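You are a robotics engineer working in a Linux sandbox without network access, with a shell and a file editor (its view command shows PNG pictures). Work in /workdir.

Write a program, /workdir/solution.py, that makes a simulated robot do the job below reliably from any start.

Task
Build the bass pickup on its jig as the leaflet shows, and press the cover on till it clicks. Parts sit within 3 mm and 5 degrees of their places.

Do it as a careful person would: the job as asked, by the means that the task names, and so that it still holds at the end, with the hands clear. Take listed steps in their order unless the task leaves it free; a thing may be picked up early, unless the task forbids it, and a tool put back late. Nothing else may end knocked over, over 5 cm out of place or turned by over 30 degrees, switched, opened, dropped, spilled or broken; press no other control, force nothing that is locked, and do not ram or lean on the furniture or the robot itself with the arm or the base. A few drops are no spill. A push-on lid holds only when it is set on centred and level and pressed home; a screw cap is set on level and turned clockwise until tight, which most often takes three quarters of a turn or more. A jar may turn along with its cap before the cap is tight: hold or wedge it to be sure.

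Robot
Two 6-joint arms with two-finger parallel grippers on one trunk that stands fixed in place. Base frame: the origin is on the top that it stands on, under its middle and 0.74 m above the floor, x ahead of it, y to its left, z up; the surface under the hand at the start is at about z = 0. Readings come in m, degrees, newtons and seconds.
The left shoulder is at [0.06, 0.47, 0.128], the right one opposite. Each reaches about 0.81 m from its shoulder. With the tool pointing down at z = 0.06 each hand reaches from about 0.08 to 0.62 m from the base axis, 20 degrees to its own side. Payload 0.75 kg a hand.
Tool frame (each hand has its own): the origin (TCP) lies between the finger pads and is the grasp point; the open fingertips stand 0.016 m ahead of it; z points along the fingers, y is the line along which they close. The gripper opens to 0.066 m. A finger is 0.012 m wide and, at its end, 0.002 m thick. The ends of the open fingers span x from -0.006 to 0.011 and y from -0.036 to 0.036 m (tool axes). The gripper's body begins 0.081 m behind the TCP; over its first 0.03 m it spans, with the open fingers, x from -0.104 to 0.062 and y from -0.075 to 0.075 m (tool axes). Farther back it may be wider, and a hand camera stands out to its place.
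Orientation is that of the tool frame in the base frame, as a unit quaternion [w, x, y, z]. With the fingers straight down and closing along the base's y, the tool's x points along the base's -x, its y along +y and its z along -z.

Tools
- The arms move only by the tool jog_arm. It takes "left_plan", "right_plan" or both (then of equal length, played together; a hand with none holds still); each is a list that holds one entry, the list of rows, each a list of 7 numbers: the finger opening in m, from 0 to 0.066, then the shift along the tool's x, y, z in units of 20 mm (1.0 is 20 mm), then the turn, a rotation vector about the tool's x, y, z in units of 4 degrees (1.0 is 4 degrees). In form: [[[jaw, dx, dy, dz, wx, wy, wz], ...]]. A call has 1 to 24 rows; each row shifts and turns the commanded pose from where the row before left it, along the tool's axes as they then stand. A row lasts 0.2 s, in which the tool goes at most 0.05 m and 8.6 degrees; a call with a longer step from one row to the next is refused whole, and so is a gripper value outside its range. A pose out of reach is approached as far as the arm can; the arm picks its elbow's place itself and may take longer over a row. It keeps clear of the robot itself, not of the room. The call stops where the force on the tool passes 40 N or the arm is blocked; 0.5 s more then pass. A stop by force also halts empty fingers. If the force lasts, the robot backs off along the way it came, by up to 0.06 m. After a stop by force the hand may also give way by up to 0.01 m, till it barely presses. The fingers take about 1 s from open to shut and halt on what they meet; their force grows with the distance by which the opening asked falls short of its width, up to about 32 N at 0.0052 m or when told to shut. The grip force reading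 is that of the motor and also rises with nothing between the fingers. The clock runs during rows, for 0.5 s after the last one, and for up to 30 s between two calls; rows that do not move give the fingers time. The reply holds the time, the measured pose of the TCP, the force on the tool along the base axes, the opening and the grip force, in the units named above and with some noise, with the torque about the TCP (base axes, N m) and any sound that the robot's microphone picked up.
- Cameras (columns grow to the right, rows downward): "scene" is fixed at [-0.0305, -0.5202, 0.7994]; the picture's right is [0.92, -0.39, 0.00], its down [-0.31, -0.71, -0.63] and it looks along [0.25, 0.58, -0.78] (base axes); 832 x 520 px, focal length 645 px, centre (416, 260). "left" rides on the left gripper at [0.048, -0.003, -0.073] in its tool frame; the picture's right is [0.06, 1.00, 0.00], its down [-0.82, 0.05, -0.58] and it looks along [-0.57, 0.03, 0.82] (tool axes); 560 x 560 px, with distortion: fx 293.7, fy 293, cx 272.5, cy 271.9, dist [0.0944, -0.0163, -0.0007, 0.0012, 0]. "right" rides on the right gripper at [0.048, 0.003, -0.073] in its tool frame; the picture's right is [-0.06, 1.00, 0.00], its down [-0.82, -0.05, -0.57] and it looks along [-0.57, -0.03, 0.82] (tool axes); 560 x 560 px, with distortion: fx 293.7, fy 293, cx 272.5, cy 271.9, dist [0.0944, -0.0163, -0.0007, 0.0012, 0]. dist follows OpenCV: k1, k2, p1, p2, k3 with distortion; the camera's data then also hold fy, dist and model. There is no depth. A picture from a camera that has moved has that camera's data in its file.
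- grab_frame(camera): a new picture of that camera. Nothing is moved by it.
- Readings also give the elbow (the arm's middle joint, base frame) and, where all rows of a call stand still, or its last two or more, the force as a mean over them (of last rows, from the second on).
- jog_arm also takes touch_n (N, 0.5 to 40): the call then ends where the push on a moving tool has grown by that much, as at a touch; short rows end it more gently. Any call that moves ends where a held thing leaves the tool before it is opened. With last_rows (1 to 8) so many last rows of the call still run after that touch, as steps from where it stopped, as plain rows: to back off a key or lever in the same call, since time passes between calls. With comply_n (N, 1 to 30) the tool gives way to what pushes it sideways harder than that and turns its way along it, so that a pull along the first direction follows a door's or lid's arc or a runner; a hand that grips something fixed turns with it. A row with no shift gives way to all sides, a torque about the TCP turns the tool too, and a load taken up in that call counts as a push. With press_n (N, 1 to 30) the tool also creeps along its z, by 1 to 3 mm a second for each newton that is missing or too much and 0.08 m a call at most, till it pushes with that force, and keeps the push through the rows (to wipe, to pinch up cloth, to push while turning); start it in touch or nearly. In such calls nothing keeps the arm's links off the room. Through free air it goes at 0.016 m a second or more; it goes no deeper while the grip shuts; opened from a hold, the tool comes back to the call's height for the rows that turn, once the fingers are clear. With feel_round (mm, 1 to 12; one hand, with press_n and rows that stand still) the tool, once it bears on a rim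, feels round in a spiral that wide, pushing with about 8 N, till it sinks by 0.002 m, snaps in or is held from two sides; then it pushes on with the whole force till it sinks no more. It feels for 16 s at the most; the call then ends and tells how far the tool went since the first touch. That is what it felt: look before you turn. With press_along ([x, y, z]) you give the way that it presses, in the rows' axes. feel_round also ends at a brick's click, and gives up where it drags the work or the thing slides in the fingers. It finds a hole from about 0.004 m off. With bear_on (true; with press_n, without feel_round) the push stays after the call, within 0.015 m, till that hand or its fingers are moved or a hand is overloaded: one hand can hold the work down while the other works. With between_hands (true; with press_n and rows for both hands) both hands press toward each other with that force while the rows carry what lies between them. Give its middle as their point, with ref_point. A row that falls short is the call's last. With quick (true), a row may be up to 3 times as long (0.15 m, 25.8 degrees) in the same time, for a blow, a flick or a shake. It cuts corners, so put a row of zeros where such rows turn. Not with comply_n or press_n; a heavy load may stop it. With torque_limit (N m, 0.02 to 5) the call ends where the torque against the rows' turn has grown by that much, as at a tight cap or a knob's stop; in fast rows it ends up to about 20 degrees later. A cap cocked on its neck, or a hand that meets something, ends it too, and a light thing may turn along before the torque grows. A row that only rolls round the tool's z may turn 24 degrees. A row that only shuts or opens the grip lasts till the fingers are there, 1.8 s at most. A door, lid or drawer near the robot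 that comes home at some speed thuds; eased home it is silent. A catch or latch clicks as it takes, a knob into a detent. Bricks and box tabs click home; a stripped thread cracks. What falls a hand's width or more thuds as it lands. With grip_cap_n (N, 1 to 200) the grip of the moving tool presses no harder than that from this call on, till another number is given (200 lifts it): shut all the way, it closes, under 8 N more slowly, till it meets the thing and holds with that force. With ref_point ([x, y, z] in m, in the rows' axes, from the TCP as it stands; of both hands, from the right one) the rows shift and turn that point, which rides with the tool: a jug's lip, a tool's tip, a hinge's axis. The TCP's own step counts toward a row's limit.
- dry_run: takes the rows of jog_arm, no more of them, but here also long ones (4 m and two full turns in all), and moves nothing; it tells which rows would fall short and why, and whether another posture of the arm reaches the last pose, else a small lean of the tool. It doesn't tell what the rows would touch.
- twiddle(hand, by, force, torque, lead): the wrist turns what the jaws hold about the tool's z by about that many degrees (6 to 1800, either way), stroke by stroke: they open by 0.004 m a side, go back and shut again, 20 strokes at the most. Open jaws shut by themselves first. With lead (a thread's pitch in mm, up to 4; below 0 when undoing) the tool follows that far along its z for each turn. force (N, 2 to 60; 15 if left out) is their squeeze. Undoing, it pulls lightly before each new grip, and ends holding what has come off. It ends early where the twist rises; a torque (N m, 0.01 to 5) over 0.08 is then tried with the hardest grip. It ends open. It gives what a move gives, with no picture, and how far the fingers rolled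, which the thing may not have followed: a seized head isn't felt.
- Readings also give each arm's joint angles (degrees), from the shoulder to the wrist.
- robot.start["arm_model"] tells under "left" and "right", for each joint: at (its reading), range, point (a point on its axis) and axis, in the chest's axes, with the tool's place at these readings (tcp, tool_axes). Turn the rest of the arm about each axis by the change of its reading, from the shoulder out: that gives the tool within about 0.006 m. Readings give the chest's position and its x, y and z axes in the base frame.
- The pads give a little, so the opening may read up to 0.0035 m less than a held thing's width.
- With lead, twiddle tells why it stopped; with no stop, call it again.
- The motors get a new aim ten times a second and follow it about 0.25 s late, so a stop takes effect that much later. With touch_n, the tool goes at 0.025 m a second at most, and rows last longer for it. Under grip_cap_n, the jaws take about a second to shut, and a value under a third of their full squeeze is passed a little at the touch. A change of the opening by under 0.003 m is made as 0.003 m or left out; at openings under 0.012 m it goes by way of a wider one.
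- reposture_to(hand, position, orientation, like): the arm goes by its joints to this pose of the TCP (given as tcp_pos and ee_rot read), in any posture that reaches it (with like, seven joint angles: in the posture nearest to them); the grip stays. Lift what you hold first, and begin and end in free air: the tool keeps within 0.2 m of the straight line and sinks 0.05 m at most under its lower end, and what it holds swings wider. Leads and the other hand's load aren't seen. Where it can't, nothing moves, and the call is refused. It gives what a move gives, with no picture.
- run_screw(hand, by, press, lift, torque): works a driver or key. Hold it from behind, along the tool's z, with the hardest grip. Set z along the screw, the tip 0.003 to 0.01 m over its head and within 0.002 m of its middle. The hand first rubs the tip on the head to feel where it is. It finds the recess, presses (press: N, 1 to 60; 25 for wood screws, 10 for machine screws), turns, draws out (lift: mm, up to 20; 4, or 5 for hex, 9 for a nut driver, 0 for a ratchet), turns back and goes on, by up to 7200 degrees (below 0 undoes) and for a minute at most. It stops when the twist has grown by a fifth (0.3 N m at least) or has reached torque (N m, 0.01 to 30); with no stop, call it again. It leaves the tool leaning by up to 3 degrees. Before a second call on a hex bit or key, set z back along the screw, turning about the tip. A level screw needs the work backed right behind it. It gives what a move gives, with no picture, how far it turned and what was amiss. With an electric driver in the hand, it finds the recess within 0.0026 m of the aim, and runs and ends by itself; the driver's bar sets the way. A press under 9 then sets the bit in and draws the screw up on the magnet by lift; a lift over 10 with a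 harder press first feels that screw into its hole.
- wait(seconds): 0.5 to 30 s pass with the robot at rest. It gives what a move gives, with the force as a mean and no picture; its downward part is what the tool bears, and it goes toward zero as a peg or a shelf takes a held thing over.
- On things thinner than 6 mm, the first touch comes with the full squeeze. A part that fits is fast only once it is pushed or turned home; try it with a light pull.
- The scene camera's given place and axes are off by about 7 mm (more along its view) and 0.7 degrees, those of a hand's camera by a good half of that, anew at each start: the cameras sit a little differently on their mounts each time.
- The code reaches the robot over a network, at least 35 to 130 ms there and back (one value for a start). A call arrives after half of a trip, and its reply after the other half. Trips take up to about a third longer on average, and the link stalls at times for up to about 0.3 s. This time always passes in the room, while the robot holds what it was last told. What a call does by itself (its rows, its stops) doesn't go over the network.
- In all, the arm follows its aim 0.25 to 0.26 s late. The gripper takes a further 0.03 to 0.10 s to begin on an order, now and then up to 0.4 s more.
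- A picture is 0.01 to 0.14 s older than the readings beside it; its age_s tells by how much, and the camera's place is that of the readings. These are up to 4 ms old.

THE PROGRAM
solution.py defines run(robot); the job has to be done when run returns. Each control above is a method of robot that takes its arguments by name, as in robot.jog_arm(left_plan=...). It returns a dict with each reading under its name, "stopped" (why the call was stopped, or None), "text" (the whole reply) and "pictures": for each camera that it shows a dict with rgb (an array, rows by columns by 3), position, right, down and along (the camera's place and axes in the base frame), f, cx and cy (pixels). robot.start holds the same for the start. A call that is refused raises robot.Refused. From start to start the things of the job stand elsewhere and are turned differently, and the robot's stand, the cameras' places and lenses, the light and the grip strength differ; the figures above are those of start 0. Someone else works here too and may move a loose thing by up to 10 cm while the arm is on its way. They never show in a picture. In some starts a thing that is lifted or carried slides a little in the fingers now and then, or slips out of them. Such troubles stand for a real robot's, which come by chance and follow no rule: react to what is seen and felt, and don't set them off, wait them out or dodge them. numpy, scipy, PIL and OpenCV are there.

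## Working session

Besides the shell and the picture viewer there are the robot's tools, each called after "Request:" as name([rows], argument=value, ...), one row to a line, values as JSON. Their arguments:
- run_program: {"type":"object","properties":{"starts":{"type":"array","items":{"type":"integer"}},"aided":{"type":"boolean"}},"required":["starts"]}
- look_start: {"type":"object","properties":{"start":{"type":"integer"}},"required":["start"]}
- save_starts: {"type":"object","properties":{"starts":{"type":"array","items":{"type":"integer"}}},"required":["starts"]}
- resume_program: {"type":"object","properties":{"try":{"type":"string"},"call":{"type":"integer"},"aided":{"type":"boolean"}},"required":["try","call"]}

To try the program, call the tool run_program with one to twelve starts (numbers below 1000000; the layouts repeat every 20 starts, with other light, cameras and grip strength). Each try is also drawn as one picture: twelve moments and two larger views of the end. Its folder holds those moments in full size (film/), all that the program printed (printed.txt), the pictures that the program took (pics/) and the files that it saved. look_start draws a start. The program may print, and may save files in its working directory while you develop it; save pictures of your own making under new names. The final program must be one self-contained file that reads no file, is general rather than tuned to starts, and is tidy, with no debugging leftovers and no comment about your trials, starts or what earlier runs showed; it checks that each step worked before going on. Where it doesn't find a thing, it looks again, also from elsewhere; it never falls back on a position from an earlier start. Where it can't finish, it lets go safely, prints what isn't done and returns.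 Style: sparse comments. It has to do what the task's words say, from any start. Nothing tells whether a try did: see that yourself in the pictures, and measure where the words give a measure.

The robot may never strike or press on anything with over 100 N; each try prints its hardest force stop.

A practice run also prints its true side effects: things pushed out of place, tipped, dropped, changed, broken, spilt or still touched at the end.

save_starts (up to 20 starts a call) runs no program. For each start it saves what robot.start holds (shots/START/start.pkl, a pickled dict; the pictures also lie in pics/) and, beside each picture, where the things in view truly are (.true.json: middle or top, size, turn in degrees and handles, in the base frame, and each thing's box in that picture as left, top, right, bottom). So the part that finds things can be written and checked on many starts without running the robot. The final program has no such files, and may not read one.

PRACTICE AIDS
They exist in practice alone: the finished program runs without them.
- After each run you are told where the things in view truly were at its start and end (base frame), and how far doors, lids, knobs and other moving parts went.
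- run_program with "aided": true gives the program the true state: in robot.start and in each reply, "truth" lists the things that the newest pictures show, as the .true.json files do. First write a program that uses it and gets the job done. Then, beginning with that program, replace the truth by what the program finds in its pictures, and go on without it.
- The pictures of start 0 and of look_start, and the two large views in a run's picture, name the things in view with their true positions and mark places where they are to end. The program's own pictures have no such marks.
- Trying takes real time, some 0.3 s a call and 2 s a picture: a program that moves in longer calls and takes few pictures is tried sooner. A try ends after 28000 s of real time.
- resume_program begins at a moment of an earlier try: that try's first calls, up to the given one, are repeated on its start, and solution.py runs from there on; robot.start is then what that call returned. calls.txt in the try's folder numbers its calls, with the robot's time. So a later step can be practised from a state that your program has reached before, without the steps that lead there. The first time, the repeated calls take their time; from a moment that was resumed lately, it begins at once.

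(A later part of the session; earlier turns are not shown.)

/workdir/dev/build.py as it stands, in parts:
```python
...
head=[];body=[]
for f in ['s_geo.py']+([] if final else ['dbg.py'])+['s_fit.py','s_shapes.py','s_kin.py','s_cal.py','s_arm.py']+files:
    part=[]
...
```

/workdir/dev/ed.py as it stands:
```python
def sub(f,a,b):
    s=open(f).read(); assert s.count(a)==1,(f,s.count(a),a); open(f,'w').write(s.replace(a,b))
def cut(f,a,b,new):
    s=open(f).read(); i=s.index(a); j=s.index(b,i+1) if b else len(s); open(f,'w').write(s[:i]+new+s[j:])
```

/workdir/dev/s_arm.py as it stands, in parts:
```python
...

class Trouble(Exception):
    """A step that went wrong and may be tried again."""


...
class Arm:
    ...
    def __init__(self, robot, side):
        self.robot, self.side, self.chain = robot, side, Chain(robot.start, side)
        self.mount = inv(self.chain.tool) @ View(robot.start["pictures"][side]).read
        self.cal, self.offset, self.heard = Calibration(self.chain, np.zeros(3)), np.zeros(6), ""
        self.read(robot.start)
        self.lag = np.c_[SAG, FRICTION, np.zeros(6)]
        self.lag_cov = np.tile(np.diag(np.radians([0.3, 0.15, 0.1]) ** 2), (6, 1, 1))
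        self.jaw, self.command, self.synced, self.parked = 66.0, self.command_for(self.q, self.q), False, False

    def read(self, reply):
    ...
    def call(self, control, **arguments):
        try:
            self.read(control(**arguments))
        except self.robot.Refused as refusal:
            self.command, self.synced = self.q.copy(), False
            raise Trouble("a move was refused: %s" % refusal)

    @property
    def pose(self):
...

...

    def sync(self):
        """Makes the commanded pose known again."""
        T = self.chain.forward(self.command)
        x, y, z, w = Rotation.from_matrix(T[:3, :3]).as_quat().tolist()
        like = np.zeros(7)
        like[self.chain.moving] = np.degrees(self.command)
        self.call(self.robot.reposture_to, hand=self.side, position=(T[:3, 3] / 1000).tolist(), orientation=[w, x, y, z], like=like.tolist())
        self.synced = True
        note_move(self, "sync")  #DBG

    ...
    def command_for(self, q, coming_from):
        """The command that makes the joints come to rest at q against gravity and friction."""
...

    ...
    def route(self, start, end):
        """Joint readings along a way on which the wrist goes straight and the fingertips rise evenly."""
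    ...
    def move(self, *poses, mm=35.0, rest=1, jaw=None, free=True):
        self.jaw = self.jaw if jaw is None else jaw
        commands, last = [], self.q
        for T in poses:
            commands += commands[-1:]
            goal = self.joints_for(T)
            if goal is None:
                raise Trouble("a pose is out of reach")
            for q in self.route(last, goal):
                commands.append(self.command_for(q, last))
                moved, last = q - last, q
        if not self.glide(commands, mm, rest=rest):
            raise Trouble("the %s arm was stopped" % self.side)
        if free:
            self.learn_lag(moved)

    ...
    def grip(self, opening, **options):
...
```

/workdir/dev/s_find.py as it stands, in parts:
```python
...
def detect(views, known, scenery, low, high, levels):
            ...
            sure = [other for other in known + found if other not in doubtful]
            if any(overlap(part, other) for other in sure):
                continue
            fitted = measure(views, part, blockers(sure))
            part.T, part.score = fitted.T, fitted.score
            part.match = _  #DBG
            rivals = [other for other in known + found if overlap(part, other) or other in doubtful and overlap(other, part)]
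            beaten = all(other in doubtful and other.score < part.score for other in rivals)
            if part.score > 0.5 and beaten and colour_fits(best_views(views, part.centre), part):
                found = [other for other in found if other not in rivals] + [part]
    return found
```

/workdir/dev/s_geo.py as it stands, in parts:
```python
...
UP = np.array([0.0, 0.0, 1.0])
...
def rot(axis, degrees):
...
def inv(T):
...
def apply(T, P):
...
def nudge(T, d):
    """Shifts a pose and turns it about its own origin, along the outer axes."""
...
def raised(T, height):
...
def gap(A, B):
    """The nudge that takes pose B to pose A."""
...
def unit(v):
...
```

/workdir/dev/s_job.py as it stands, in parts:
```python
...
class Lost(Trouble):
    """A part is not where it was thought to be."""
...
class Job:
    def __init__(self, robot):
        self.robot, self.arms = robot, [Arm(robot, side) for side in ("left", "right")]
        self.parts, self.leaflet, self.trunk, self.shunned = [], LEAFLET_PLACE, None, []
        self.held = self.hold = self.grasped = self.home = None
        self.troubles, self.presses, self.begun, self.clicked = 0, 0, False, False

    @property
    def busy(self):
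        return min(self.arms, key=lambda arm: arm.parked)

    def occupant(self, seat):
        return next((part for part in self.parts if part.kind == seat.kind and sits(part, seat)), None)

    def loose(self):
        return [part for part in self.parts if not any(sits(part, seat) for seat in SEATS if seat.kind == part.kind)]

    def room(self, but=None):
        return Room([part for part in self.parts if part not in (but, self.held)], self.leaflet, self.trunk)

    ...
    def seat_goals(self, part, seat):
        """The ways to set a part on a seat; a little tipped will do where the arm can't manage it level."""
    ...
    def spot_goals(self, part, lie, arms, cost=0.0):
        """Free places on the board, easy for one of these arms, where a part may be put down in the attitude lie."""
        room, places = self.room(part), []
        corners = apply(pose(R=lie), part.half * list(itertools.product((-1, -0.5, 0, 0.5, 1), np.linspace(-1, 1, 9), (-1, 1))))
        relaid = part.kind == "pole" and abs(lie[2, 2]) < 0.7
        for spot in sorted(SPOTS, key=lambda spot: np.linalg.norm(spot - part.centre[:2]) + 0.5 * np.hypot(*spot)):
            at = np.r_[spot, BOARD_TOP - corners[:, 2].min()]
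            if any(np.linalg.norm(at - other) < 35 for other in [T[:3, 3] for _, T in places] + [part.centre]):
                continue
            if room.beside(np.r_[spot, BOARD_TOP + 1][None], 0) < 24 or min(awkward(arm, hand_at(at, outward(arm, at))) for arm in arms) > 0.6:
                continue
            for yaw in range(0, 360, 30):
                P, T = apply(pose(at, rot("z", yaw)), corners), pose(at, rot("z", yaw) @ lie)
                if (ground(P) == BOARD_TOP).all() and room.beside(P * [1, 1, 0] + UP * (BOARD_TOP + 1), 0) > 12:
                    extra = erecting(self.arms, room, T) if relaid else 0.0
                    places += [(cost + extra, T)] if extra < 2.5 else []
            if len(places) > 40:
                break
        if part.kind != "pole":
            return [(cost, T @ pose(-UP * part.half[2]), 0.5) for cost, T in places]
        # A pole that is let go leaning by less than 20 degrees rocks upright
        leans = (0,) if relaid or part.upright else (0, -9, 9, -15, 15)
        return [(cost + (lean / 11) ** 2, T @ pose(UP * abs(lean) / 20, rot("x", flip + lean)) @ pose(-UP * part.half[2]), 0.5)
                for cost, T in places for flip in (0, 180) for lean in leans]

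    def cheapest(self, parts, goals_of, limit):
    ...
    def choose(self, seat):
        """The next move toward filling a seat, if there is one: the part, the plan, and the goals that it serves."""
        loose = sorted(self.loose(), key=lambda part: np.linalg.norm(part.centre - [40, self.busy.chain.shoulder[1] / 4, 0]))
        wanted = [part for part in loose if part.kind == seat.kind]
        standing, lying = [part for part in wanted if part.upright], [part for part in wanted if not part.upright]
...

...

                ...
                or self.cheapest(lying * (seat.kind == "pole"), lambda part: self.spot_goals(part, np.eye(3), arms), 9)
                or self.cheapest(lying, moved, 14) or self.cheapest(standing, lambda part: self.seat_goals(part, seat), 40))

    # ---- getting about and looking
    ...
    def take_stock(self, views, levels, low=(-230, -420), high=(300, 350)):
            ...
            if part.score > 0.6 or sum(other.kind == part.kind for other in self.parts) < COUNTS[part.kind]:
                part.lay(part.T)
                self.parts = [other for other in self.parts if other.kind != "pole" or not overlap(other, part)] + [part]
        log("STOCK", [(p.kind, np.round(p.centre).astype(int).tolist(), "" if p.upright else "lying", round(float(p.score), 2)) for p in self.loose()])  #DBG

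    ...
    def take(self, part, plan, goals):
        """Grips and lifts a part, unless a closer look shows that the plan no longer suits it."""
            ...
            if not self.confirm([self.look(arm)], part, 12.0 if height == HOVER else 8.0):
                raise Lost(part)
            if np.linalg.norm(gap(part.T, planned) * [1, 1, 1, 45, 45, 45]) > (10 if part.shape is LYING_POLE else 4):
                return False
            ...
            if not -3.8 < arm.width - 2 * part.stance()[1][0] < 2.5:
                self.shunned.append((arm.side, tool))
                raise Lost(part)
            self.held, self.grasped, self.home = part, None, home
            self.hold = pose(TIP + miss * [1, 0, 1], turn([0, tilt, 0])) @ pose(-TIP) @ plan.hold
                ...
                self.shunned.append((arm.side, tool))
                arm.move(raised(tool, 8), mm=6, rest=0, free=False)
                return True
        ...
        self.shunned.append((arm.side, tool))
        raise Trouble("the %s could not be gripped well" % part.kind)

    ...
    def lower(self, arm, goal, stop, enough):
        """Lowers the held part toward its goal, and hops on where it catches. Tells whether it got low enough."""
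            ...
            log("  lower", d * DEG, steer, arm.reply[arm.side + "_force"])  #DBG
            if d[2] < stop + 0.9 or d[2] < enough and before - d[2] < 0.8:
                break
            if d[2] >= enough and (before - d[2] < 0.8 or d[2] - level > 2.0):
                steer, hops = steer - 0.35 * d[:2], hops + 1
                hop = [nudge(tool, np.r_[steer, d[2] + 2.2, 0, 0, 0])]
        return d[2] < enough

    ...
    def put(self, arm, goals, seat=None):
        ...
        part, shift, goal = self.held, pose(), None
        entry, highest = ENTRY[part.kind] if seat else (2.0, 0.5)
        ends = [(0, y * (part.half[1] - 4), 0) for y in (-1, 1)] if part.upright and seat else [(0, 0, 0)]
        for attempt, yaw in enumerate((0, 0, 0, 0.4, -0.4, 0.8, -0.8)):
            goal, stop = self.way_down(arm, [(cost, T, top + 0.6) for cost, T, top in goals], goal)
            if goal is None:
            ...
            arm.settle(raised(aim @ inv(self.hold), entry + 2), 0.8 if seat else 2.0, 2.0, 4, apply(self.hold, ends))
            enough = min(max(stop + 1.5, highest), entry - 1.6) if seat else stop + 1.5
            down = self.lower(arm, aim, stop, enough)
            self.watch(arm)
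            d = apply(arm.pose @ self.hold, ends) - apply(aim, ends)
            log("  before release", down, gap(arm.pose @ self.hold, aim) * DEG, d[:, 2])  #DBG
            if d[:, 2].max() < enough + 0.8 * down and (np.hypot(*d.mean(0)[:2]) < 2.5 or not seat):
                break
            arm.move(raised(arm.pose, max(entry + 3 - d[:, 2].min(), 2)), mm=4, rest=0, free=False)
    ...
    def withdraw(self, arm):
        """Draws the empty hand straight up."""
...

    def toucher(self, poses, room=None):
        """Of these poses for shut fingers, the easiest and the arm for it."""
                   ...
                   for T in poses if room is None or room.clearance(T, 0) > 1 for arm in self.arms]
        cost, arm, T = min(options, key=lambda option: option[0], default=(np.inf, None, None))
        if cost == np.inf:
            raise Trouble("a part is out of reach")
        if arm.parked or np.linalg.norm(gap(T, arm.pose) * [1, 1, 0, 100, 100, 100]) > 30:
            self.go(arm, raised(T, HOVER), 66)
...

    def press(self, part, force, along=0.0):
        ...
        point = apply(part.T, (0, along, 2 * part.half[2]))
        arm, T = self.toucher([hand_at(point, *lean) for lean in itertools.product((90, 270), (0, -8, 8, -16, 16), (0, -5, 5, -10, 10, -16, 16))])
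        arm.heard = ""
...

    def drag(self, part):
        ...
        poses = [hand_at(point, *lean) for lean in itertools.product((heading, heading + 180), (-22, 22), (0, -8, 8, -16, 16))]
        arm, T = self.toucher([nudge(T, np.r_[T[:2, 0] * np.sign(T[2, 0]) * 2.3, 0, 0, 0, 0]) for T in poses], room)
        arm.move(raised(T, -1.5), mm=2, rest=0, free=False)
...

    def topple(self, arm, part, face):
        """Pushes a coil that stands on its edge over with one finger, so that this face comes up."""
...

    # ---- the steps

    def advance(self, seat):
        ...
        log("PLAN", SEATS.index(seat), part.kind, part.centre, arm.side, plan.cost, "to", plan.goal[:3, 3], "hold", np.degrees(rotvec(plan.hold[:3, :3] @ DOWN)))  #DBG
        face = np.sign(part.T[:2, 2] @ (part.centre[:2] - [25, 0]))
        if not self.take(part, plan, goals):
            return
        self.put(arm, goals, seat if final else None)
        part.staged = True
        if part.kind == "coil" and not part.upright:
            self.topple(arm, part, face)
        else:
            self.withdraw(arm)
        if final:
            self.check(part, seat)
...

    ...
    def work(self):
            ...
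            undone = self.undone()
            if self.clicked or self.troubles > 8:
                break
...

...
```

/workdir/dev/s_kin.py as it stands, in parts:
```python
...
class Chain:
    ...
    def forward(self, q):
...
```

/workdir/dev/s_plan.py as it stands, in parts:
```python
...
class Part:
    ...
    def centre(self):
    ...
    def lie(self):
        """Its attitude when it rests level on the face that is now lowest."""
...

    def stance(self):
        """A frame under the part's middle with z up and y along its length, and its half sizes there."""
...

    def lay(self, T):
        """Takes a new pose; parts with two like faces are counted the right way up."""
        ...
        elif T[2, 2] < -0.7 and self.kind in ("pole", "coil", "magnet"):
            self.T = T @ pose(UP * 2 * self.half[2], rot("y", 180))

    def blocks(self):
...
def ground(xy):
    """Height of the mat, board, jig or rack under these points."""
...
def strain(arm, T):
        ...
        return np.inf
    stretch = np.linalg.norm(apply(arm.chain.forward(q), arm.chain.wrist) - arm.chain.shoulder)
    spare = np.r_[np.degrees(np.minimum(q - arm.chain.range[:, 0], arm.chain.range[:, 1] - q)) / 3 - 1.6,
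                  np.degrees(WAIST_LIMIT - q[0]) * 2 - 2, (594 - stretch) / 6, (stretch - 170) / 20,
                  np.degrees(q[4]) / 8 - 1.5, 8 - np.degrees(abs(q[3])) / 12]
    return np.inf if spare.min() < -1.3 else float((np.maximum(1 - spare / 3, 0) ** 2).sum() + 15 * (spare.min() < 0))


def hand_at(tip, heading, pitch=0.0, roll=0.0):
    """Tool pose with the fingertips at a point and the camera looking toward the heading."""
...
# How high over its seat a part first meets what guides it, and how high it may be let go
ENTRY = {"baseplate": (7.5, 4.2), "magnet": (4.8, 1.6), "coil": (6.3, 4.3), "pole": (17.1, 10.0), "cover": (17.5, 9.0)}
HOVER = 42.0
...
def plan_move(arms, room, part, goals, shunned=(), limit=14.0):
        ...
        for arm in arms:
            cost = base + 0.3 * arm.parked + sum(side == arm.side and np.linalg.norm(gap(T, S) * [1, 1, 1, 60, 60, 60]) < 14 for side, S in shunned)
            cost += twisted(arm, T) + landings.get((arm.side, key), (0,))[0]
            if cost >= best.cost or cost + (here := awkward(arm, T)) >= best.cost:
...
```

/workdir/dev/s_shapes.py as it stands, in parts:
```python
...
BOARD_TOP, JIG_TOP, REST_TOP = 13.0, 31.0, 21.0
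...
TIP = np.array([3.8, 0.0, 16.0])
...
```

```bash
cd /workdir/dev && cat s_fit.py; cat s_shapes.py
```

```text
from s_geo import *
# ---- shapes

ANY, LIGHT, DARK = (0, 0, 0), (0.58, 0.58, 0.58), (-0.58, -0.58, -0.58)
RED, WARM, COOL = (0.6, -0.9, -0.5), (1.0, 0.0, -1.0), (-1.0, 0.0, 1.0)


class Shape:
    """Edge samples of a thing: point, inward normal of its outline, the two faces, inner colour."""

    def __init__(self, step=2.0, convex=False):
        self.step, self.convex, self.rows, self.boxes, self.rods = step, convex, [], [], []

    def add(self, P, T, A, B, tint, weight=1.0):
        n = len(P)
        cols = [np.broadcast_to(np.asarray(v, float), (n, 3)) for v in (P, T, A, B, tint)]
        self.rows.append(np.hstack(cols + [np.full((n, 1), weight)]))
        self.data = np.vstack(self.rows)

    def line(self, a, b, A, B, tint=ANY, weight=1.0, count=None):
        a, b = np.array(a, float), np.array(b, float)
        n = count or max(1, round(np.linalg.norm(b - a) / self.step))
        self.add(a + np.outer((np.arange(n) + 0.5) / n, b - a), unit(b - a), A, B, tint, weight)

    def arc(self, c, r, start, sweep, cap, side, tint, weight=1.0, count=None):
        n = count or max(2, round(r * np.radians(abs(sweep)) / self.step))
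        a = np.radians(start + sweep * (np.arange(n) + 0.5) / n)
        out = np.c_[np.cos(a), np.sin(a), 0 * a]
        self.add(np.array(c) + r * out, cross(UP, out), cap * UP, side * out, tint, weight)

    def rect(self, c, hx, hy, r=0.0, cap=1, side=1, tint=ANY, weight=1.0):
        c = np.array(c, float)
        for k in range(4):
            R = rot("z", 90 * k)
            u, v = (hx, hy) if k % 2 == 0 else (hy, hx)
            self.line(c + R @ [u, r - v, 0], c + R @ [u, v - r, 0], cap * UP, side * R[:, 0], tint, weight)
            if r:
                self.arc(c + R @ [u - r, v - r, 0], r, 90 * k, 90, cap, side, tint, weight)

    def ring(self, c, r, count, cap=1, side=0, tint=ANY, weight=1.0):
        self.arc(c, r, 0, 360, cap, side, tint, weight, count)

    def solid(self, low, high):
        self.boxes.append((np.array(low, float), np.array(high, float)))

    def seen_from(self, eye):
        """Samples that face the eye, given in the thing's own frame."""
        rows = [self.data]
        for c, r, height, count in self.rods:
            flat = (eye - c) * [1, 1, 0]
            far = np.linalg.norm(flat)
            if far > 1.5 * r:
                for sign in (-1, 1):
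                    n = turn(UP * sign * np.arccos(r / far)) @ unit(flat)
                    P = c + r * n + np.outer((np.arange(count) + 0.5) / count, UP * height)
                    rows.append(np.c_[P, np.tile(np.r_[UP, unit(flat), unit(flat), ANY, 1.0], (count, 1))])
        D = np.vstack(rows)
        ray = unit(eye - D[:, :3])
        facing = np.maximum((ray * D[:, 6:9]).sum(1), (ray * D[:, 9:12]).sum(1)) > 0.08
        return D[facing if self.convex else facing & ~self.hides(D[:, :3], eye)]

    def hides(self, P, eye, margin=-0.3):
        hidden = np.zeros(len(P), bool)
        d = eye - P
        d = np.where(np.abs(d) < 1e-9, 1e-9, d)
        for low, high in self.boxes:
            a, b = (low - margin - P) / d, (high + margin - P) / d
            hidden |= np.maximum(np.minimum(a, b).max(1), 0) < np.minimum(np.maximum(a, b).min(1), 1)
        return hidden


# ---- pictures

class View:
    """A picture with its distortion taken out. T is the camera's pose in the board frame."""

    def __init__(self, pic):
        rgb = np.asarray(pic["rgb"], np.uint8)
        self.f, self.c = float(pic["f"]), np.array([pic["cx"], pic["cy"]], float)
        self.free = np.full(rgb.shape[:2], 255, np.uint8)
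        if pic.get("dist") is not None:
            K = np.array([[self.f, 0, self.c[0]], [0, pic.get("fy", self.f), self.c[1]], [0, 0, 1]])
            flat = np.array([[self.f, 0, self.c[0]], [0, self.f, self.c[1]], [0, 0, 1]])
            maps = cv2.initUndistortRectifyMap(K, np.array(pic["dist"], float), None, flat, rgb.shape[1::-1], cv2.CV_32FC1)
            rgb = cv2.remap(rgb, *maps, cv2.INTER_CUBIC, borderMode=cv2.BORDER_REPLICATE)
            self.free = cv2.remap(self.free, *maps, cv2.INTER_NEAREST)
        self.free = cv2.erode(self.free, np.ones((5, 5), np.uint8), borderValue=0)
        self.rgb = rgb
        self.img = cv2.GaussianBlur(rgb.astype(np.float32), (0, 0), 0.6)
        u, _, v = np.linalg.svd(np.array([pic["right"], pic["down"], pic["along"]], float).T)
        self.read = pose(np.array(pic["position"]) * 1000.0, u @ v)
        self.T = self.read.copy()

    def pixels(self, C):
        return C[..., :2] / np.maximum(C[..., 2:], 1e-3) * self.f + self.c

    def project(self, P):
        return self.pixels(apply(inv(self.T), P))

    def rays(self, uv):
        uv = np.asarray(uv, float)
        return np.concatenate([(uv - self.c) / self.f, np.ones(uv.shape[:-1] + (1,))], -1) @ self.T[:3, :3].T

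    def on_plane(self, uv, z):
        d = self.rays(uv)
        return self.T[:3, 3] + d * ((z - self.T[2, 3]) / np.minimum(d[..., 2:], -1e-3))

    def sample(self, image, uv):
        uv = np.asarray(uv, np.float32)
        return cv2.remap(image, uv[..., 0], uv[..., 1], cv2.INTER_LINEAR)

    def clear(self, uv):
        u, v = np.moveaxis(np.clip(np.nan_to_num(uv) + 0.5, 0, np.array(self.free.shape[::-1]) - 1).astype(int), -1, 0)
        return self.free[v, u] > 0


class Edges:
    """The picture's edges found across the outline of a shape at pose T."""

    def __init__(self, view, shape, T, reach, blockers=()):
        eye = view.T[:3, 3]
        D = shape.seen_from(apply(inv(T), eye))
        P = apply(T, D[:, :3])
        keep = apply(inv(view.T), P)[:, 2] > 15
        for other, at in blockers:
            keep &= ~other.hides(apply(inv(at), P), apply(inv(at), eye), 0.7)
        uv = view.project(P)
        keep &= view.clear(uv)
        D, P, uv = D[keep], P[keep], uv[keep]
        self.count, self.local, self.uv = len(D), D[:, :3], uv
        if not self.count:
            return
        along = unit(view.project(P + 0.1 * D[:, 3:6] @ T[:3, :3].T) - uv)
        self.n = n = np.c_[along[:, 1], -along[:, 0]]
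        C = apply(inv(view.T), P)
        g = view.f / C[:, 2:] * np.c_[n, -(n * C[:, :2]).sum(1) / C[:, 2]] @ view.T[:3, :3].T
        self.J = np.c_[g, cross(P - T[:3, 3], g)]
        stride = max(1.0, reach / 16)
        s = np.arange(-np.ceil(reach / stride) - 2, np.ceil(reach / stride) + 2.1) * stride
        grid = uv[:, None] + s[None, :, None] * n[:, None]
        img = view.img if stride < 1.5 else cv2.GaussianBlur(view.img, (0, 0), stride / 2)
        colour = sum(view.sample(img, grid + k * along[:, None]) for k in (-1.5, 0, 1.5)) / 3
        step = (colour[:, 2:] - colour[:, :-2]) / 2
        tint = D[:, 12:15]
        power = np.where(tint.any(1)[:, None], (step * tint[:, None]).sum(2), np.linalg.norm(step, axis=2))
        a, b, c = power[:, :-2], power[:, 1:-1], power[:, 2:]
        peak = (b > a) & (b >= c) & view.clear(grid[:, 2:-2])
        level = 2.0 + 0.02 * colour[:, 2:-2].mean(2)
        strength = np.where(peak, np.maximum(b, 0) ** 2 / (b ** 2 + level ** 2), 0)
        strength *= np.clip(b / np.maximum(power.max(1, keepdims=True), 1e-3) * 2.0, 0.3, 1)
        where = s[2:-2] + stride * 0.5 * (a - c) / np.minimum(a - 2 * b + c, -1e-6)
        best = np.argsort(-strength, 1)[:, :4]
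        self.strength = np.take_along_axis(strength, best, 1)
        self.offset = np.clip(np.take_along_axis(where, best, 1), -99, 99)
        self.weight = D[:, 15]

    def match(self, d, sigma):
        """Weight and mean offset of the edges that agree with the nudge d."""
        r = self.offset - (self.J @ d)[:, None]
        w = self.strength * np.exp(-0.5 * (r / sigma) ** 2)
        total = w.sum(1)
        return total / (total + 0.15) * self.weight, (w * self.offset).sum(1) / (total + 1e-12)

    def agreement(self, sigma=1.0):
        return (self.strength * np.exp(-0.5 * (self.offset / sigma) ** 2)).max(1)


class Fit:
    def __init__(self, T, info, score, count):
        self.T, self.info, self.score, self.count = T, info, score, count


def fit(views, shape, T, prior, reach=8.0, blockers=(), start=None):
    """Pose of a shape from its edges in one or more views, held near T by the prior."""
    views = views if isinstance(views, list) else [views]
    now = T if start is None else start
    while True:
        found = [e for e in (Edges(v, shape, now, reach, blockers) for v in views) if e.count]
        if not found:
            return Fit(T, np.zeros((6, 6)), 0.0, 0)
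        d, pull = np.zeros(6), gap(T, now)
        for sigma in np.geomspace(max(reach * 0.6, 1.0), max(reach * 0.22, 0.6), 7):
            info, b = np.zeros((6, 6)), np.zeros(6)
            for e in found:
                w, offset = e.match(d, sigma)
                Jw = e.J * (w / (2.0 * sigma ** 2))[:, None]
                info += Jw.T @ e.J
                b += Jw.T @ offset
            d = np.linalg.solve(info + prior, b + prior @ pull)
        now = nudge(now, d)
        if reach <= 2.5:
            break
        reach = max(reach * 0.55, 2.5)
    found = [e for e in (Edges(v, shape, now, 3.0, blockers) for v in views) if e.count]
    weight = sum(e.weight.sum() for e in found)
    score = sum(e.agreement() @ e.weight for e in found) / max(weight, 1e-6)
    return Fit(now, info, score, sum(e.count for e in found))
from s_fit import *
# ---- the things of the job, in mm: each has its length along y and its foot at z = 0

BOARD_TOP, JIG_TOP, REST_TOP = 13.0, 31.0, 21.0
FLOOR, LEDGE, PIN_TOP = 1.9, 6.65, 12.9
ROWS, HOLES = (11.53, -11.53), (-28.5, -9.5, 9.5, 28.5)
RACK_HOLES = np.array([(x, -189.25 + 36.03 * k) for x in (-46.86, -2.74) for k in (-1.5, -0.5, 0.5, 1.5)])
LEAFLET_PLACE = pose((183, 0, 4.5), rot("y", 29))
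RESTS = {"baseplate": (-44.9, 205.4, REST_TOP), "magnet": (30.6, 205.4, REST_TOP)}


def stripe_shape():
    s = Shape(3.0)
    s.rect((-37.4, 0, 31.75), 4.58, 70.25, side=0, tint=RED)
    return s


def board_shape():
    s = stripe_shape()
    s.rect((0, 0, JIG_TOP - 0.25), 44.48, 74.58)
    s.solid((-44.5, -74.5, BOARD_TOP), (44.5, 74.5, JIG_TOP - 0.25))
    s.step = 5.0
    s.rect((25.35, 0, BOARD_TOP - 0.4), 115, 280, tint=WARM)
    s.rect((25.35, 0, BOARD_TOP), 110.35, 275.5, side=0, tint=COOL)
    s.solid((-89.6, -280, 0), (140.3, 280, BOARD_TOP - 0.4))
    s.step = 4.0
    s.rect((-24.8, -189.25, 20.55), 38.12, 71.3, 5.5)
    s.solid((-62, -259, BOARD_TOP), (12, -120, 20.55))
    for x, y in RACK_HOLES:
        s.ring((x, y, 20.55), 5.12, 10, tint=DARK)
    return s


def pins_shape():
    s = Shape()
    for y in (-51.1, 51.1):
        s.ring((0, y, JIG_TOP + 7.0), 1.83, 10)
        s.rods.append((np.array([0, y, JIG_TOP + 0.5]), 1.83, 5.5, 5))
    return s


def plate_shape():
    s = Shape(1.5)
    s.solid((-22.5, -43.3, 0), (22.5, 43.3, FLOOR))
    s.solid((-6, -55, 0), (6, 55, FLOOR))
    for i in (-1, 1):
        s.rect((0, i * 39.35, LEDGE), 22.48, 4.0)
        s.solid((-22.5, i * 39.35 - 4, 0), (22.5, i * 39.35 + 4, LEDGE))
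        s.solid((i * 21.55 - 0.9, -36, 0), (i * 21.55 + 0.9, 36, LEDGE))
        for x, z, face in ((22.48, 6.9, UP), (20.6, 6.9, UP), (22.48, 0, (i, 0, 0))):
            s.line((i * x, -35.3, z), (i * x, 35.3, z), face, face, count=24)
        s.ring((0, i * 51.15, FLOOR), 2.28, 12)
        s.line((-1.6, i * 56.1, FLOOR), (1.6, i * 56.1, FLOOR), UP, UP, count=4)
        for j in (-1, 1):
            s.line((j * 6, i * 43.4, FLOOR), (j * 6, i * 51.7, FLOOR), UP, UP, count=6)
            s.arc((j * 1.6, i * 51.7, FLOOR), 4.4, np.degrees(np.arctan2(i, j)) - 45, 90, 1, 0, ANY, count=4)
            s.rods.append((np.array([j * ROWS[0], i * 38.07, LEDGE + 0.5]), 1.2, 4.8, 4))
            s.ring((j * ROWS[0], i * 38.07, PIN_TOP - 0.6), 1.2, 8)
    return s


def magnet_shape():
    """The magnet's outline alone, as its top hardly stands out from its sides."""
    s = Shape(1.5)
    s.rect((0, 0, 4.75), 5.47, 34.05)
    for row in s.rows:
        row[:, 6:9] = row[:, 9:12] = 0.16 * UP - row[:, 9:12]
    s.rect((0, 0, 0), 5.47, 34.05, cap=-1, tint=DARK)
    s.solid((-5.4, -34, 0), (5.4, 34, 4.75))
    return s


def coil_shape(faces):
    s = Shape(1.5)
    s.solid((-10, -36, 0), (10, 36, 12.3))
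    s.solid((-6, -41, 0), (6, 41, 12.3))
    for cap in faces:
        z = 6.15 + 6.15 * cap
        s.rect((0, 0, z), 10.92, 42.05, 7.6, cap)
        for y in HOLES:
            s.ring((0, y, z), 4.98, 20, cap, tint=-cap * np.array(LIGHT))
        for y in (-38.03, 38.03):
            s.ring((0, y, z), 1.52, 10, cap, tint=-cap * np.array(LIGHT))
    return s


def pole_shape(aloft):
    """A pole's sides mirror what it stands on, so they show well only aloft."""
    s = Shape(convex=True)
    s.solid((-4.2, -4.2, 0), (4.2, 4.2, 20))
    for cap in (-1, 1):
        s.ring((0, 0, 10 + 10 * cap), 3.9, 20, cap)
        s.ring((0, 0, 10 + 9.15 * cap), 4.75, 24, cap, 1 if aloft else 0)
    if aloft:
        s.rods.append((np.array([0, 0, 1.0]), 4.75, 18.0, 14))
    return s


class LyingPole(Shape):
    """A pole with its y up. What shows of it is the band that mirrors the room above."""

    def seen_from(self, eye):
        band, middle = Shape(1.2), 90 - np.degrees(np.arctan2(eye[0], eye[1])) / 2
        for side, ends in ((-1, (18.5, 1.5)), (1, (1.5, 18.5))):
            out = rot("z", middle - 43 * side)[:, 0]
            band.line(*(4.75 * out + UP * z for z in ends[::-1]), out, out, LIGHT)
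            band.arc(UP * (10 + 9.6 * side), 4.4, middle - 40, 80, side, 1, ANY, count=8)
        return band.data


def cover_shape():
    s = Shape(2.0)
    s.rect((0, 0, 19.2), 25.5, 46.5, 4.5)
    s.rect((0, 0, 0), 25.5, 46.5, 4.5, cap=-1, tint=DARK)
    s.solid((-24.5, -45.5, 0), (24.5, 45.5, 19.2))
    for x in ROWS:
        for y in HOLES:
            s.ring((x, y, 19.2), 5.6, 16)
    return s


def leaflet_shape():
    """The leaflet's front face, with z up its slope."""
    s = Shape(6.0)
    corners = [(0, 210, 200), (0, 210, 0), (0, -210, 0), (0, -210, 200)]
    for a, b in zip(corners, corners[1:]):
        s.line(a, b, (-1, 0, 0), (-1, 0, 0), LIGHT)
    s.solid((1, -212, 0), (3, 212, 285))
    return s


STRIPE, BOARD, JIG_PINS, PLATE, MAGNET = stripe_shape(), board_shape(), pins_shape(), plate_shape(), magnet_shape()
COIL, WHOLE_COIL, POLE, WHOLE_POLE = coil_shape([1]), coil_shape([1, -1]), pole_shape(False), pole_shape(True)
COVER, LEAFLET, LYING_POLE = cover_shape(), leaflet_shape(), LyingPole()
LYING_POLE.boxes = POLE.boxes

# ---- the fingers, in the tool frame

TIP = np.array([3.8, 0.0, 16.0])
FINGER = np.array([(8.72, 0, 16), (-1.13, 0, 16), (-28.7, 7.7, -60), (-28.7, 60, -60), (19.9, 26.5, -40), (8.72, 2, 16)])
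KNUCKLE = np.array([(25, 8, -41), (25, 70, -41), (-28.7, 90, -60), (-28.7, 9, -60)])


def finger(points, side, opening):
    return (points + [0, opening / 2 - 0.07, 0]) * [1, side, 1]


def fingers_shape(opening):
    s = Shape()
    for side in (-1, 1):
        P = finger(FINGER, side, opening)
        for i, j, begin, end, count in ((0, 1, 0.15, 0.85, 10), (1, 2, 0.03, 0.85, 25), (4, 5, 0.27, 0.96, 20)):
            a, b = (P[i] + (P[j] - P[i]) * t for t in (begin, end)[::side])
            s.line(a, b, -UP, -UP, DARK, count=count)
    return s
```

```bash
cd /workdir/dev && cat > e1.py <<'EOF'
from ed import *
# second coil
sub('s_plan.py','"coil": (6.3, 4.3)','"coil": (6.4, 4.3)')
sub('s_job.py','top + 0.6) for cost, T, top in goals], goal)','top + 0.3) for cost, T, top in goals], goal)')
sub('s_job.py','''            enough = min(max(stop + 1.5, highest), entry - 1.6) if seat else stop + 1.5
            down = self.lower(arm, aim, stop, enough)
''','''            enough = min(max(stop + 1.5, highest), entry - 0.9) if seat else stop + 5
            down = self.lower(arm, aim, stop if seat else stop - 3, enough)
''')
sub('s_job.py','''            if d[:, 2].max() < enough + 0.8 * down and (np.hypot(*d.mean(0)[:2]) < 2.5 or not seat):
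                break''','''            if down and not seat or d[:, 2].max() < min(enough + 0.8 * down, entry - 0.5) and np.hypot(*d.mean(0)[:2]) < 2.5:
                break''')
sub('s_job.py','''        entry, highest = ENTRY[part.kind] if seat else (2.0, 0.5)''','''        entry, highest = ENTRY[part.kind] if seat else (4.0, 0.5)''')
sub('s_job.py','''            if d[2] < stop + 0.9 or d[2] < enough and before - d[2] < 0.8:
                break
''','''            if d[2] < stop + 0.9 or d[2] < enough and before - d[2] < 0.8:
                if d[2] - level > 2.2:
                    arm.move(raised(arm.pose, -0.8), mm=4, rest=0, free=False)
                break
''')
# deadband
sub('s_arm.py','''            for q in self.route(last, goal):
                commands.append(self.command_for(q, last))
''','''            way = self.route(last, goal)
            if mm < 7:
                commands.append(self.command_for(last, 2 * last - way[0]))
            for q in way:
                commands.append(self.command_for(q, last))
''')
# self collision
sub('s_arm.py','''        self.jaw, self.command, self.synced, self.parked = 66.0, self.command_for(self.q, self.q), False, False''',
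'''        self.jaw, self.command, self.synced, self.parked = 66.0, self.command_for(self.q, self.q), False, False
        self.berth = 0.0''')
sub('s_arm.py','''                self.command, self.synced = self.q.copy(), False
                return False
''','''                self.command, self.synced = self.q.copy(), False
                self.berth += 5.0 * (self.off_foot(self.chain.forward(self.q)) < 30)
                return False
''')
sub('s_arm.py','''    def sync(self):''','''    def off_foot(self, T):
        """How far the hand, read at T, stays off the foot of its own arm."""
        return (np.linalg.norm(apply(T, HAND_BALLS[:, :3]) - np.r_[self.chain.shoulder[:2], 38], axis=1) - HAND_BALLS[:, 3]).min() - self.berth

    def sync(self):''')
sub('s_arm.py','''

class Trouble''','''HAND_BALLS = np.array([(-4, 34, -64, 155), (-4, -34, -64, 155), (9, 13, -8, 122), (9, -13, -8, 122)])


class Trouble''')
sub('s_plan.py','''    stretch = np.linalg.norm(apply(arm.chain.forward(q), arm.chain.wrist) - arm.chain.shoulder)
''','''    read = arm.chain.forward(q)
    stretch = np.linalg.norm(apply(read, arm.chain.wrist) - arm.chain.shoulder)
''')
sub('s_plan.py','''(stretch - 170) / 20,
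''','''(stretch - 170) / 20, arm.off_foot(read) / 5 - 1,
''')
# false detections
sub('s_find.py','''            if part.score > 0.5 and beaten and colour_fits''','''            solid = kind == "pole" or fitted.count >= 40 and part.stance()[0][2, 3] > ground(part.centre) - 3
            if part.score > 0.5 and beaten and solid and colour_fits''')
EOF
python e1.py && grep -n "t18" -A3 t19.py | head -3; sed -n 1,30p t18.py; W=-0.6 python t8.py 5 14 15 17
```

```text
1:from t18 import *
2-from scipy.optimize import minimize
3-Ts=np.array([x[1] for x in D]); jaw=np.array([x[2] for x in D])
from t8 import *
import glob
import re,collections
D=pickle.load(open(glob.glob('/workdir/runs/027_start85/dry.pkl')[0],'rb')); job,j=fakejob(5); a=job.arms[1]; sh=a.chain.shoulder
def last(t):
    m=re.search(r'row 8[^;)]*',t); return m.group(0) if m else ('ok' if 'REFUSED' not in t else 'refused')
c=collections.Counter(re.sub(r'[\d.]+','#',last(x[3]))[:90] for x in D)
bad=np.array(['every row' not in x[3] for x in D]); Q=np.degrees([x[0] for x in D])
W=np.array([apply(x[1],a.chain.wrist)-sh for x in D]); st=np.linalg.norm(W,axis=1); hr=np.hypot(W[:,0],W[:,1])
if __name__=='__main__':
    print(c); print([x[3] for x in D if last(x[3])!='ok'][0][:700])
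    for name,v in (('stretch',st),('hr',hr),('elbow',Q[:,2])):
        e=np.percentile(v,np.arange(0,101,10)); print(name,[(int(l),round(bad[(v>=l)&(v<=h)].mean(),2)) for l,h in zip(e,e[1:])])
    im=np.full((600,1200,3),255,np.uint8)
    for k in range(len(D)):
        col=(0,0,255) if bad[k] else (0,160,0)
        cv2.circle(im,(int(hr[k]*1.4),int(560-W[k,2]*2)),2,col,-1); cv2.circle(im,(int(600+(Q[k,2]-80)*6),int(560-Q[k,4]*4)),2,col,-1)
    cv2.imwrite('a.png',im)
== 5 [201. -45.] 13
  pole   [-74  49]    r cost 2.5 key [-18.   0.   0.   9.] open 22 -> [-12  28  33] stop 7.5 0.4s
  cover  [ -32 -299]  r cost 5.4 key [270.  21.   0. -11.   9.] open 63 -> [ 0  0 33] stop 0.0 0.9s
== 14 [201. -45.] 13
  pole   [ -98 -116]  r cost 3.7 key [-18.   0.   0.   9.] open 16 -> [-12  10  33] stop 7.5 0.6s
  pole   [-127 -131]  r cost 2.7 key [-27.   0.   0.   9.] open 22 -> [-12  28  33] stop 8.8 0.3s
== 15 [201. -45.] 13
  pole   [-127 -122]  r cost 2.7 key [-27.   0.   0.   9.] open 22 -> [-12  10  33] stop 8.8 0.3s
  pole  _[ -56 -293]  r cost 8.3 key [270.   26.    0.    7.    6.7] open 22 -> [  32 -100   33] stop 0.4 3.1s
== 17 [201. -45.] 13
```

```bash
cd /workdir/dev && cat > e2.py <<'EOF'
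from ed import *
cut('s_job.py','    def topple(self','    # ---- the steps','''    def topple(self, arm, part):
        """Tips a coil that stands on its edge over with one finger, which rises as it pushes."""
        way, F = -unit(part.T[:3, 2] * [1, 1, 0]), part.stance()[0]
        tool = raised(arm.pose, BOARD_TOP + 15 - apply(arm.pose, TIP)[2])
        arm.grip(31)
        arm.move(*(nudge(tool, np.r_[way * aside + UP * up, 0, 0, 0]) for aside, up in ((8, 0), (26, 8))), mm=2.5, free=False)
        part.T = pose(F[:3, 3] + way * 17, F[:3, :3])

''')
sub('s_job.py','''        face = np.sign(part.T[:2, 2] @ (part.centre[:2] - [25, 0]))
        if not self.take(part, plan, goals):
            return
''','''        self.shunned.append((arm.side, part.T @ inv(plan.hold)))
        if not self.take(part, plan, goals):
            self.shunned.pop()
            return
''')
sub('s_job.py','''            self.topple(arm, part, face)
        else:
            self.withdraw(arm)
''','''            self.topple(arm, part)
        self.withdraw(arm)
''')
sub('s_job.py','''                self.shunned.append((arm.side, tool))
                raise Lost(part)
''','''                raise Lost(part)
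''')
sub('s_job.py','''                self.shunned.append((arm.side, tool))
                arm.move(raised(tool, 8)''','''                arm.move(raised(tool, 8)''')
sub('s_job.py','''        self.shunned.append((arm.side, tool))
        raise Trouble("the %s could not''','''        raise Trouble("the %s could not''')
sub('s_plan.py','''cost = base + 0.3 * arm.parked + sum(side == arm.side and np.linalg.norm(gap(T, S) * [1, 1, 1, 60, 60, 60]) < 14 for side, S in shunned)
''','''failures = sum(side == arm.side and np.linalg.norm(gap(T, S) * [1, 1, 1, 60, 60, 60]) < 14 for side, S in shunned)
            cost = base + 0.3 * arm.parked + failures ** 2
''')
sub('s_job.py','''        corners = apply(pose(R=lie), part.half * list(itertools.product((-1, -0.5, 0, 0.5, 1), np.linspace(-1, 1, 9), (-1, 1))))
''','''        depths = (-5, -3, -1, 1, 2) if part.kind == "coil" and abs(lie[2, 2]) < 0.7 else (-1, 1)
        corners = apply(pose(R=lie), part.half * list(itertools.product((-1, -0.5, 0, 0.5, 1), np.linspace(-1, 1, 9), depths)))
''')
sub('s_job.py','''                or self.cheapest(lying, moved, 14) or self.cheapest(standing, lambda part: self.seat_goals(part, seat), 40))''',
'''                or self.cheapest(lying, moved, 14) or self.cheapest(standing, lambda part: self.seat_goals(part, seat), 40)
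                or self.cheapest(wanted, moved, 30))''')
sub('s_job.py','''                part.lay(part.T)
                self.parts = [other''','''                # What has tipped off the board's edge has its top facing away from the board
                part.lay(part.flipped if not part.upright and part.T[:2, 2] @ (part.centre[:2] - [25, 0]) < 0 else part.T)
                self.parts = [other''')
sub('s_plan.py','''            self.T = T @ pose(UP * 2 * self.half[2], rot("y", 180))
''','''            self.T = self.flipped
''')
sub('s_plan.py','''    def stance(self):''','''    @property
    def flipped(self):
        return self.T @ pose(UP * 2 * self.half[2], rot("y", 180))

    def stance(self):''')
# drag
sub('s_job.py','''        cost, arm, T = min(options, key=lambda option: option[0], default=(np.inf, None, None))
        if cost == np.inf:
            raise Trouble("a part is out of reach")
''','''        cost, arm, T = min(options, key=lambda option: option[0], default=(np.inf, None, None))
        if cost == np.inf:
            raise Lost(part)
''')
sub('s_job.py','def toucher(self, poses, room=None):','def toucher(self, part, poses, room=None):')
sub('s_job.py','self.toucher([hand_at(point, *lean)','self.toucher(part, [hand_at(point, *lean)')
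sub('s_job.py','self.toucher([nudge(T','self.toucher(part, [nudge(T')
sub('s_job.py','self.troubles > 8','self.troubles > 12')
EOF
python e2.py && W=-0.6 python t8.py 4 10 && ./mk
```

```text
== 4 [251.   5.] 13
  coil   [232 263]    l cost 5.8 key [270. -28.  -8.   0.   6.] open 34 -> [-12   0  38] stop 0.0 5.0s
  coil  _[162  87]    l cost 1.5 key [90. -7. -4.  0.  6.] open 24 -> [ 80 103  24] stop 0.0 0.8s
== 10 [251.   5.] 13
  coil   [  85 -139]  r cost 0.5 key [90.  0.  0.  0.  6.] open 34 -> [-12   0  38] stop 0.0 4.2s
   FAIL cannot unpack non-iterable NoneType object [array([153.  , 154.  ,   6.15])] 15.3s
1920 ../solution.py
```

Request:
run_program(starts=[104,105,109,113])

```text
start 104: the program ran to its end; ended at 707 s after 485 calls; force stops 0; side effects: none; picture: runs/028_start104/film.png
truly, at the start (base frame, m): pickup baseplate middle [0.206, 0.21, 0.027], turned -90.0 degrees; bar magnet middle [0.281, 0.21, 0.023], turned -90.0 degrees; pickup coil middle [0.483, 0.268, 0.006], turned -146.0 degrees; pickup coil middle [0.413, 0.092, 0.011], turned 92.0 degrees; pole piece middle [0.125, -0.151, 0.01], turned 175.0 degrees; pole piece middle [0.177, -0.116, 0.023], turned 61.0 degrees; pole piece middle [0.121, -0.128, 0.01], turned 92.0 degrees; pole piece middle [0.284, -0.177, 0.023], turned 64.0 degrees; pole piece middle [0.179, -0.051, 0.023], turned 59.0 degrees; pole piece middle [0.228, 0.126, 0.023], turned 45.0 degrees; pole piece middle [0.248, -0.202, 0.023], turned -90.0 degrees; pole piece middle [0.155, -0.244, 0.01], turned -114.0 degrees; pickup cover middle [0.34, -0.248, 0.023], turned -34.0 degrees; pickup jig middle [0.251, 0.005, 0.026], turned -90.0 degrees; pickup work board middle [0.276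, 0.005, 0.011], turned -90.0 degrees; bass pickup leaflet middle [0.529, -0.003, 0.133], turned -91.0 degrees
truly, at the end (base frame, m): pickup baseplate middle [0.252, 0.006, 0.037], turned -90.0 degrees; bar magnet middle [0.252, 0.005, 0.035], turned -90.0 degrees; pickup coil middle [0.263, 0.005, 0.044], turned 90.0 degrees; pickup coil middle [0.24, 0.006, 0.044], turned 90.0 degrees; pole piece middle [0.24, -0.004, 0.043], turned 122.0 degrees; pole piece middle [0.24, 0.015, 0.043], turned 22.0 degrees; pole piece middle [0.263, 0.015, 0.043], turned 99.0 degrees; pole piece middle [0.263, -0.004, 0.043], turned 45.0 degrees; pole piece middle [0.263, -0.023, 0.043], turned 47.0 degrees; pole piece middle [0.263, 0.034, 0.043], turned -44.0 degrees; pickup cover middle [0.252, 0.006, 0.042], turned -90.0 degrees; flannel middle [0.365, 0.433, 0.02], its own corners [[0.36, 0.536, 0.001], [0.299, 0.426, 0.002], [0.37, 0.309, 0.014], [0.435, 0.53, 0.001]], 30% lying open; art brush middle [0.629, -0.61, 0.125], turned 5.0 degrees; sanding block middle [0.626, -0.445, 0.015], turned -15.0 degrees; art brush middle [0.636, -0.62, 0.126], turned 9.0 degrees; art brush middle [0.621, -0.643, 0.126], turned -72.0 degrees
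The pickup is built and its cover has clicked on.

start 105: the program ran to its end; ended at 581 s after 411 calls; force stops 0; side effects: none; picture: runs/028_start105/film.png
truly, at the start (base frame, m): pickup baseplate middle [0.156, 0.16, 0.027], turned -90.0 degrees; bar magnet middle [0.231, 0.16, 0.023], turned -90.0 degrees; pickup coil middle [0.304, 0.17, 0.019], turned -90.0 degrees; pickup coil middle [0.317, 0.059, 0.019], turned -91.0 degrees; pole piece middle [0.178, -0.142, 0.023], turned -156.0 degrees; pole piece middle [0.124, -0.224, 0.023], turned -34.0 degrees; pole piece middle [0.1, -0.25, 0.01], turned -55.0 degrees; pole piece middle [0.154, -0.288, 0.023], turned -90.0 degrees; pole piece middle [0.127, 0.004, 0.023], turned -30.0 degrees; pole piece middle [0.098, -0.205, 0.01], turned 58.0 degrees; pole piece middle [0.17, 0.053, 0.023], turned 35.0 degrees; pole piece middle [0.276, -0.331, 0.01], turned -14.0 degrees; pickup cover middle [0.169, -0.344, 0.018], turned -13.0 degrees; flannel middle [0.315, 0.383, 0.02], its own corners [[0.31, 0.486, 0.001], [0.249, 0.376, 0.002], [0.32, 0.259, 0.014], [0.385, 0.48, 0.001]], 30% lying open; glue bottle middle [0.586, 0.685, 0.088], turned -70.0 degrees; sanding block middle [0.576, -0.495, 0.015], turned -15.0 degrees
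truly, at the end (base frame, m): pickup baseplate middle [0.201, -0.044, 0.037], turned -90.0 degrees; pickup coil middle [0.212, -0.044, 0.044], turned -90.0 degrees; pickup coil middle [0.189, -0.044, 0.044], turned -90.0 degrees; pole piece middle [0.213, -0.054, 0.043], turned -147.0 degrees; pole piece middle [0.213, -0.035, 0.043], turned -60.0 degrees; pole piece middle [0.189, -0.054, 0.043], turned -157.0 degrees; pole piece middle [0.213, -0.016, 0.043], turned -59.0 degrees; pole piece middle [0.189, -0.015, 0.043], turned 45.0 degrees; pole piece middle [0.189, -0.073, 0.043], turned 136.0 degrees; pole piece middle [0.213, -0.073, 0.043], turned 57.0 degrees; pole piece middle [0.189, -0.035, 0.043], turned 61.0 degrees; pickup cover middle [0.201, -0.044, 0.042], turned 90.0 degrees; flannel middle [0.315, 0.383, 0.02], its own corners [[0.31, 0.486, 0.001], [0.249, 0.376, 0.002], [0.32, 0.259, 0.014], [0.385, 0.48, 0.001]], 30% lying open; sanding block middle [0.576, -0.495, 0.015], turned -15.0 degrees; art brush middle [0.579, -0.66, 0.125], turned 5.0 degrees; art brush middle [0.586, -0.67, 0.126], turned 9.0 degrees
The pickup is built and its cover has clicked on.

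start 109: the program ran to its end; ended at 723 s after 502 calls; force stops 0; side effects: none; picture: runs/028_start109/film.png
truly, at the start (base frame, m): pickup baseplate middle [0.106, 0.16, 0.027], turned -90.0 degrees; bar magnet middle [0.181, 0.16, 0.023], turned -90.0 degrees; pickup coil middle [0.211, 0.071, 0.019], turned 170.0 degrees; pickup coil middle [0.282, -0.048, 0.019], turned 108.0 degrees; pole piece middle [0.005, -0.195, 0.01], turned -76.0 degrees; pole piece middle [0.119, -0.151, 0.023], turned -56.0 degrees; pole piece middle [0.051, -0.175, 0.005], turned -90.0 degrees; pole piece middle [0.183, -0.255, 0.023], turned 97.0 degrees; pole piece middle [0.015, -0.237, 0.01], turned 41.0 degrees; pole piece middle [0.083, -0.176, 0.023], turned -158.0 degrees; pole piece middle [0.045, -0.244, 0.01], turned -93.0 degrees; pole piece middle [0.142, -0.324, 0.023], turned 2.0 degrees; pickup cover middle [0.232, -0.339, 0.02], turned 54.0 degrees; flannel middle [0.265, 0.383, 0.02], its own corners [[0.26, 0.486, 0.001], [0.199, 0.376, 0.002], [0.27, 0.259, 0.014], [0.335, 0.48, 0.001]], 30% lying open; glue bottle middle [0.536, 0.685, 0.088], turned -70.0 degrees; bass pickup leaflet middle [0.427, -0.056, 0.133], turned -90.0 degrees
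truly, at the end (base frame, m): pickup baseplate middle [0.151, -0.045, 0.037], turned -90.0 degrees; pickup coil middle [0.14, -0.045, 0.044], turned 90.0 degrees; pole piece middle [0.163, -0.074, 0.043], turned -90.0 degrees; pole piece middle [0.14, -0.017, 0.043], turned -132.0 degrees; pole piece middle [0.163, -0.055, 0.043], turned 149.0 degrees; pole piece middle [0.163, -0.017, 0.043], turned 165.0 degrees; pole piece middle [0.14, -0.074, 0.043], turned -162.0 degrees; pole piece middle [0.163, -0.036, 0.043], turned 23.0 degrees; pickup cover middle [0.151, -0.045, 0.042], turned 90.0 degrees; flannel middle [0.265, 0.383, 0.02], its own corners [[0.26, 0.486, 0.001], [0.199, 0.376, 0.002], [0.27, 0.259, 0.014], [0.335, 0.48, 0.001]], 30% lying open; sanding block middle [0.526, -0.495, 0.015], turned -15.0 degrees; art brush middle [0.521, -0.693, 0.126], turned -72.0 degrees; tall glass middle [0.515, -0.673, 0.075], turned -90.0 degrees; glue bottle middle [0.536, 0.685, 0.088], turned -70.0 degrees; bass pickup leaflet middle [0.427, -0.056, 0.133], turned -90.0 degrees
The pickup is built and its cover has clicked on.

start 113: the program ran to its end; ended at 726 s after 457 calls; force stops 0; side effects: none; picture: runs/028_start113/film.png
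truly, at the start (base frame, m): pickup baseplate middle [0.106, 0.21, 0.027], turned -90.0 degrees; bar magnet middle [0.181, 0.21, 0.023], turned -90.0 degrees; pickup coil middle [0.285, 0.25, 0.019], turned 171.0 degrees; pickup coil middle [0.281, -0.001, 0.019], turned 138.0 degrees; pole piece middle [0.025, 0.128, 0.01], turned -17.0 degrees; pole piece middle [0.081, -0.058, 0.023], turned 1.0 degrees; pole piece middle [0.073, -0.177, 0.023], turned 2.0 degrees; pole piece middle [0.162, -0.297, 0.01], turned -43.0 degrees; pole piece middle [0.074, -0.113, 0.023], turned -23.0 degrees; pole piece middle [0.141, -0.103, 0.023], turned -35.0 degrees; pole piece middle [0.178, -0.093, 0.023], turned -76.0 degrees; pole piece middle [0.153, -0.26, 0.023], turned 103.0 degrees; pickup cover middle [0.046, -0.291, 0.017], turned -176.0 degrees; bass pickup leaflet middle [0.436, 0.005, 0.133], turned -90.0 degrees; pickup jig middle [0.151, 0.005, 0.026], turned -90.0 degrees; pickup work board middle [0.176, 0.005, 0.011], turned -90.0 degrees
truly, at the end (base frame, m): pickup baseplate middle [0.151, 0.006, 0.037], turned -90.0 degrees; bar magnet middle [0.151, 0.006, 0.035], turned -90.0 degrees; pickup coil middle [0.162, 0.006, 0.044], turned 90.0 degrees; pickup coil middle [0.14, 0.006, 0.044], turned 90.0 degrees; pole piece middle [0.14, 0.035, 0.043], turned 41.0 degrees; pole piece middle [0.14, -0.003, 0.043], turned -43.0 degrees; pole piece middle [0.14, 0.015, 0.043], turned -21.0 degrees; pole piece middle [0.163, 0.034, 0.043], turned -105.0 degrees; pole piece middle [0.14, -0.023, 0.043], turned -51.0 degrees; pole piece middle [0.163, -0.004, 0.043], turned -28.0 degrees; pole piece middle [0.163, -0.023, 0.043], turned -33.0 degrees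; pole piece middle [0.163, 0.015, 0.043], turned 177.0 degrees; pickup cover middle [0.151, 0.006, 0.042], turned 90.0 degrees; flannel middle [0.265, 0.433, 0.02], its own corners [[0.26, 0.536, 0.001], [0.199, 0.426, 0.002], [0.27, 0.309, 0.014], [0.335, 0.53, 0.001]], 30% lying open; art brush middle [0.529, -0.61, 0.125], turned 5.0 degrees; sanding block middle [0.526, -0.445, 0.015], turned -15.0 degrees
The pickup is built and its cover has clicked on.
```

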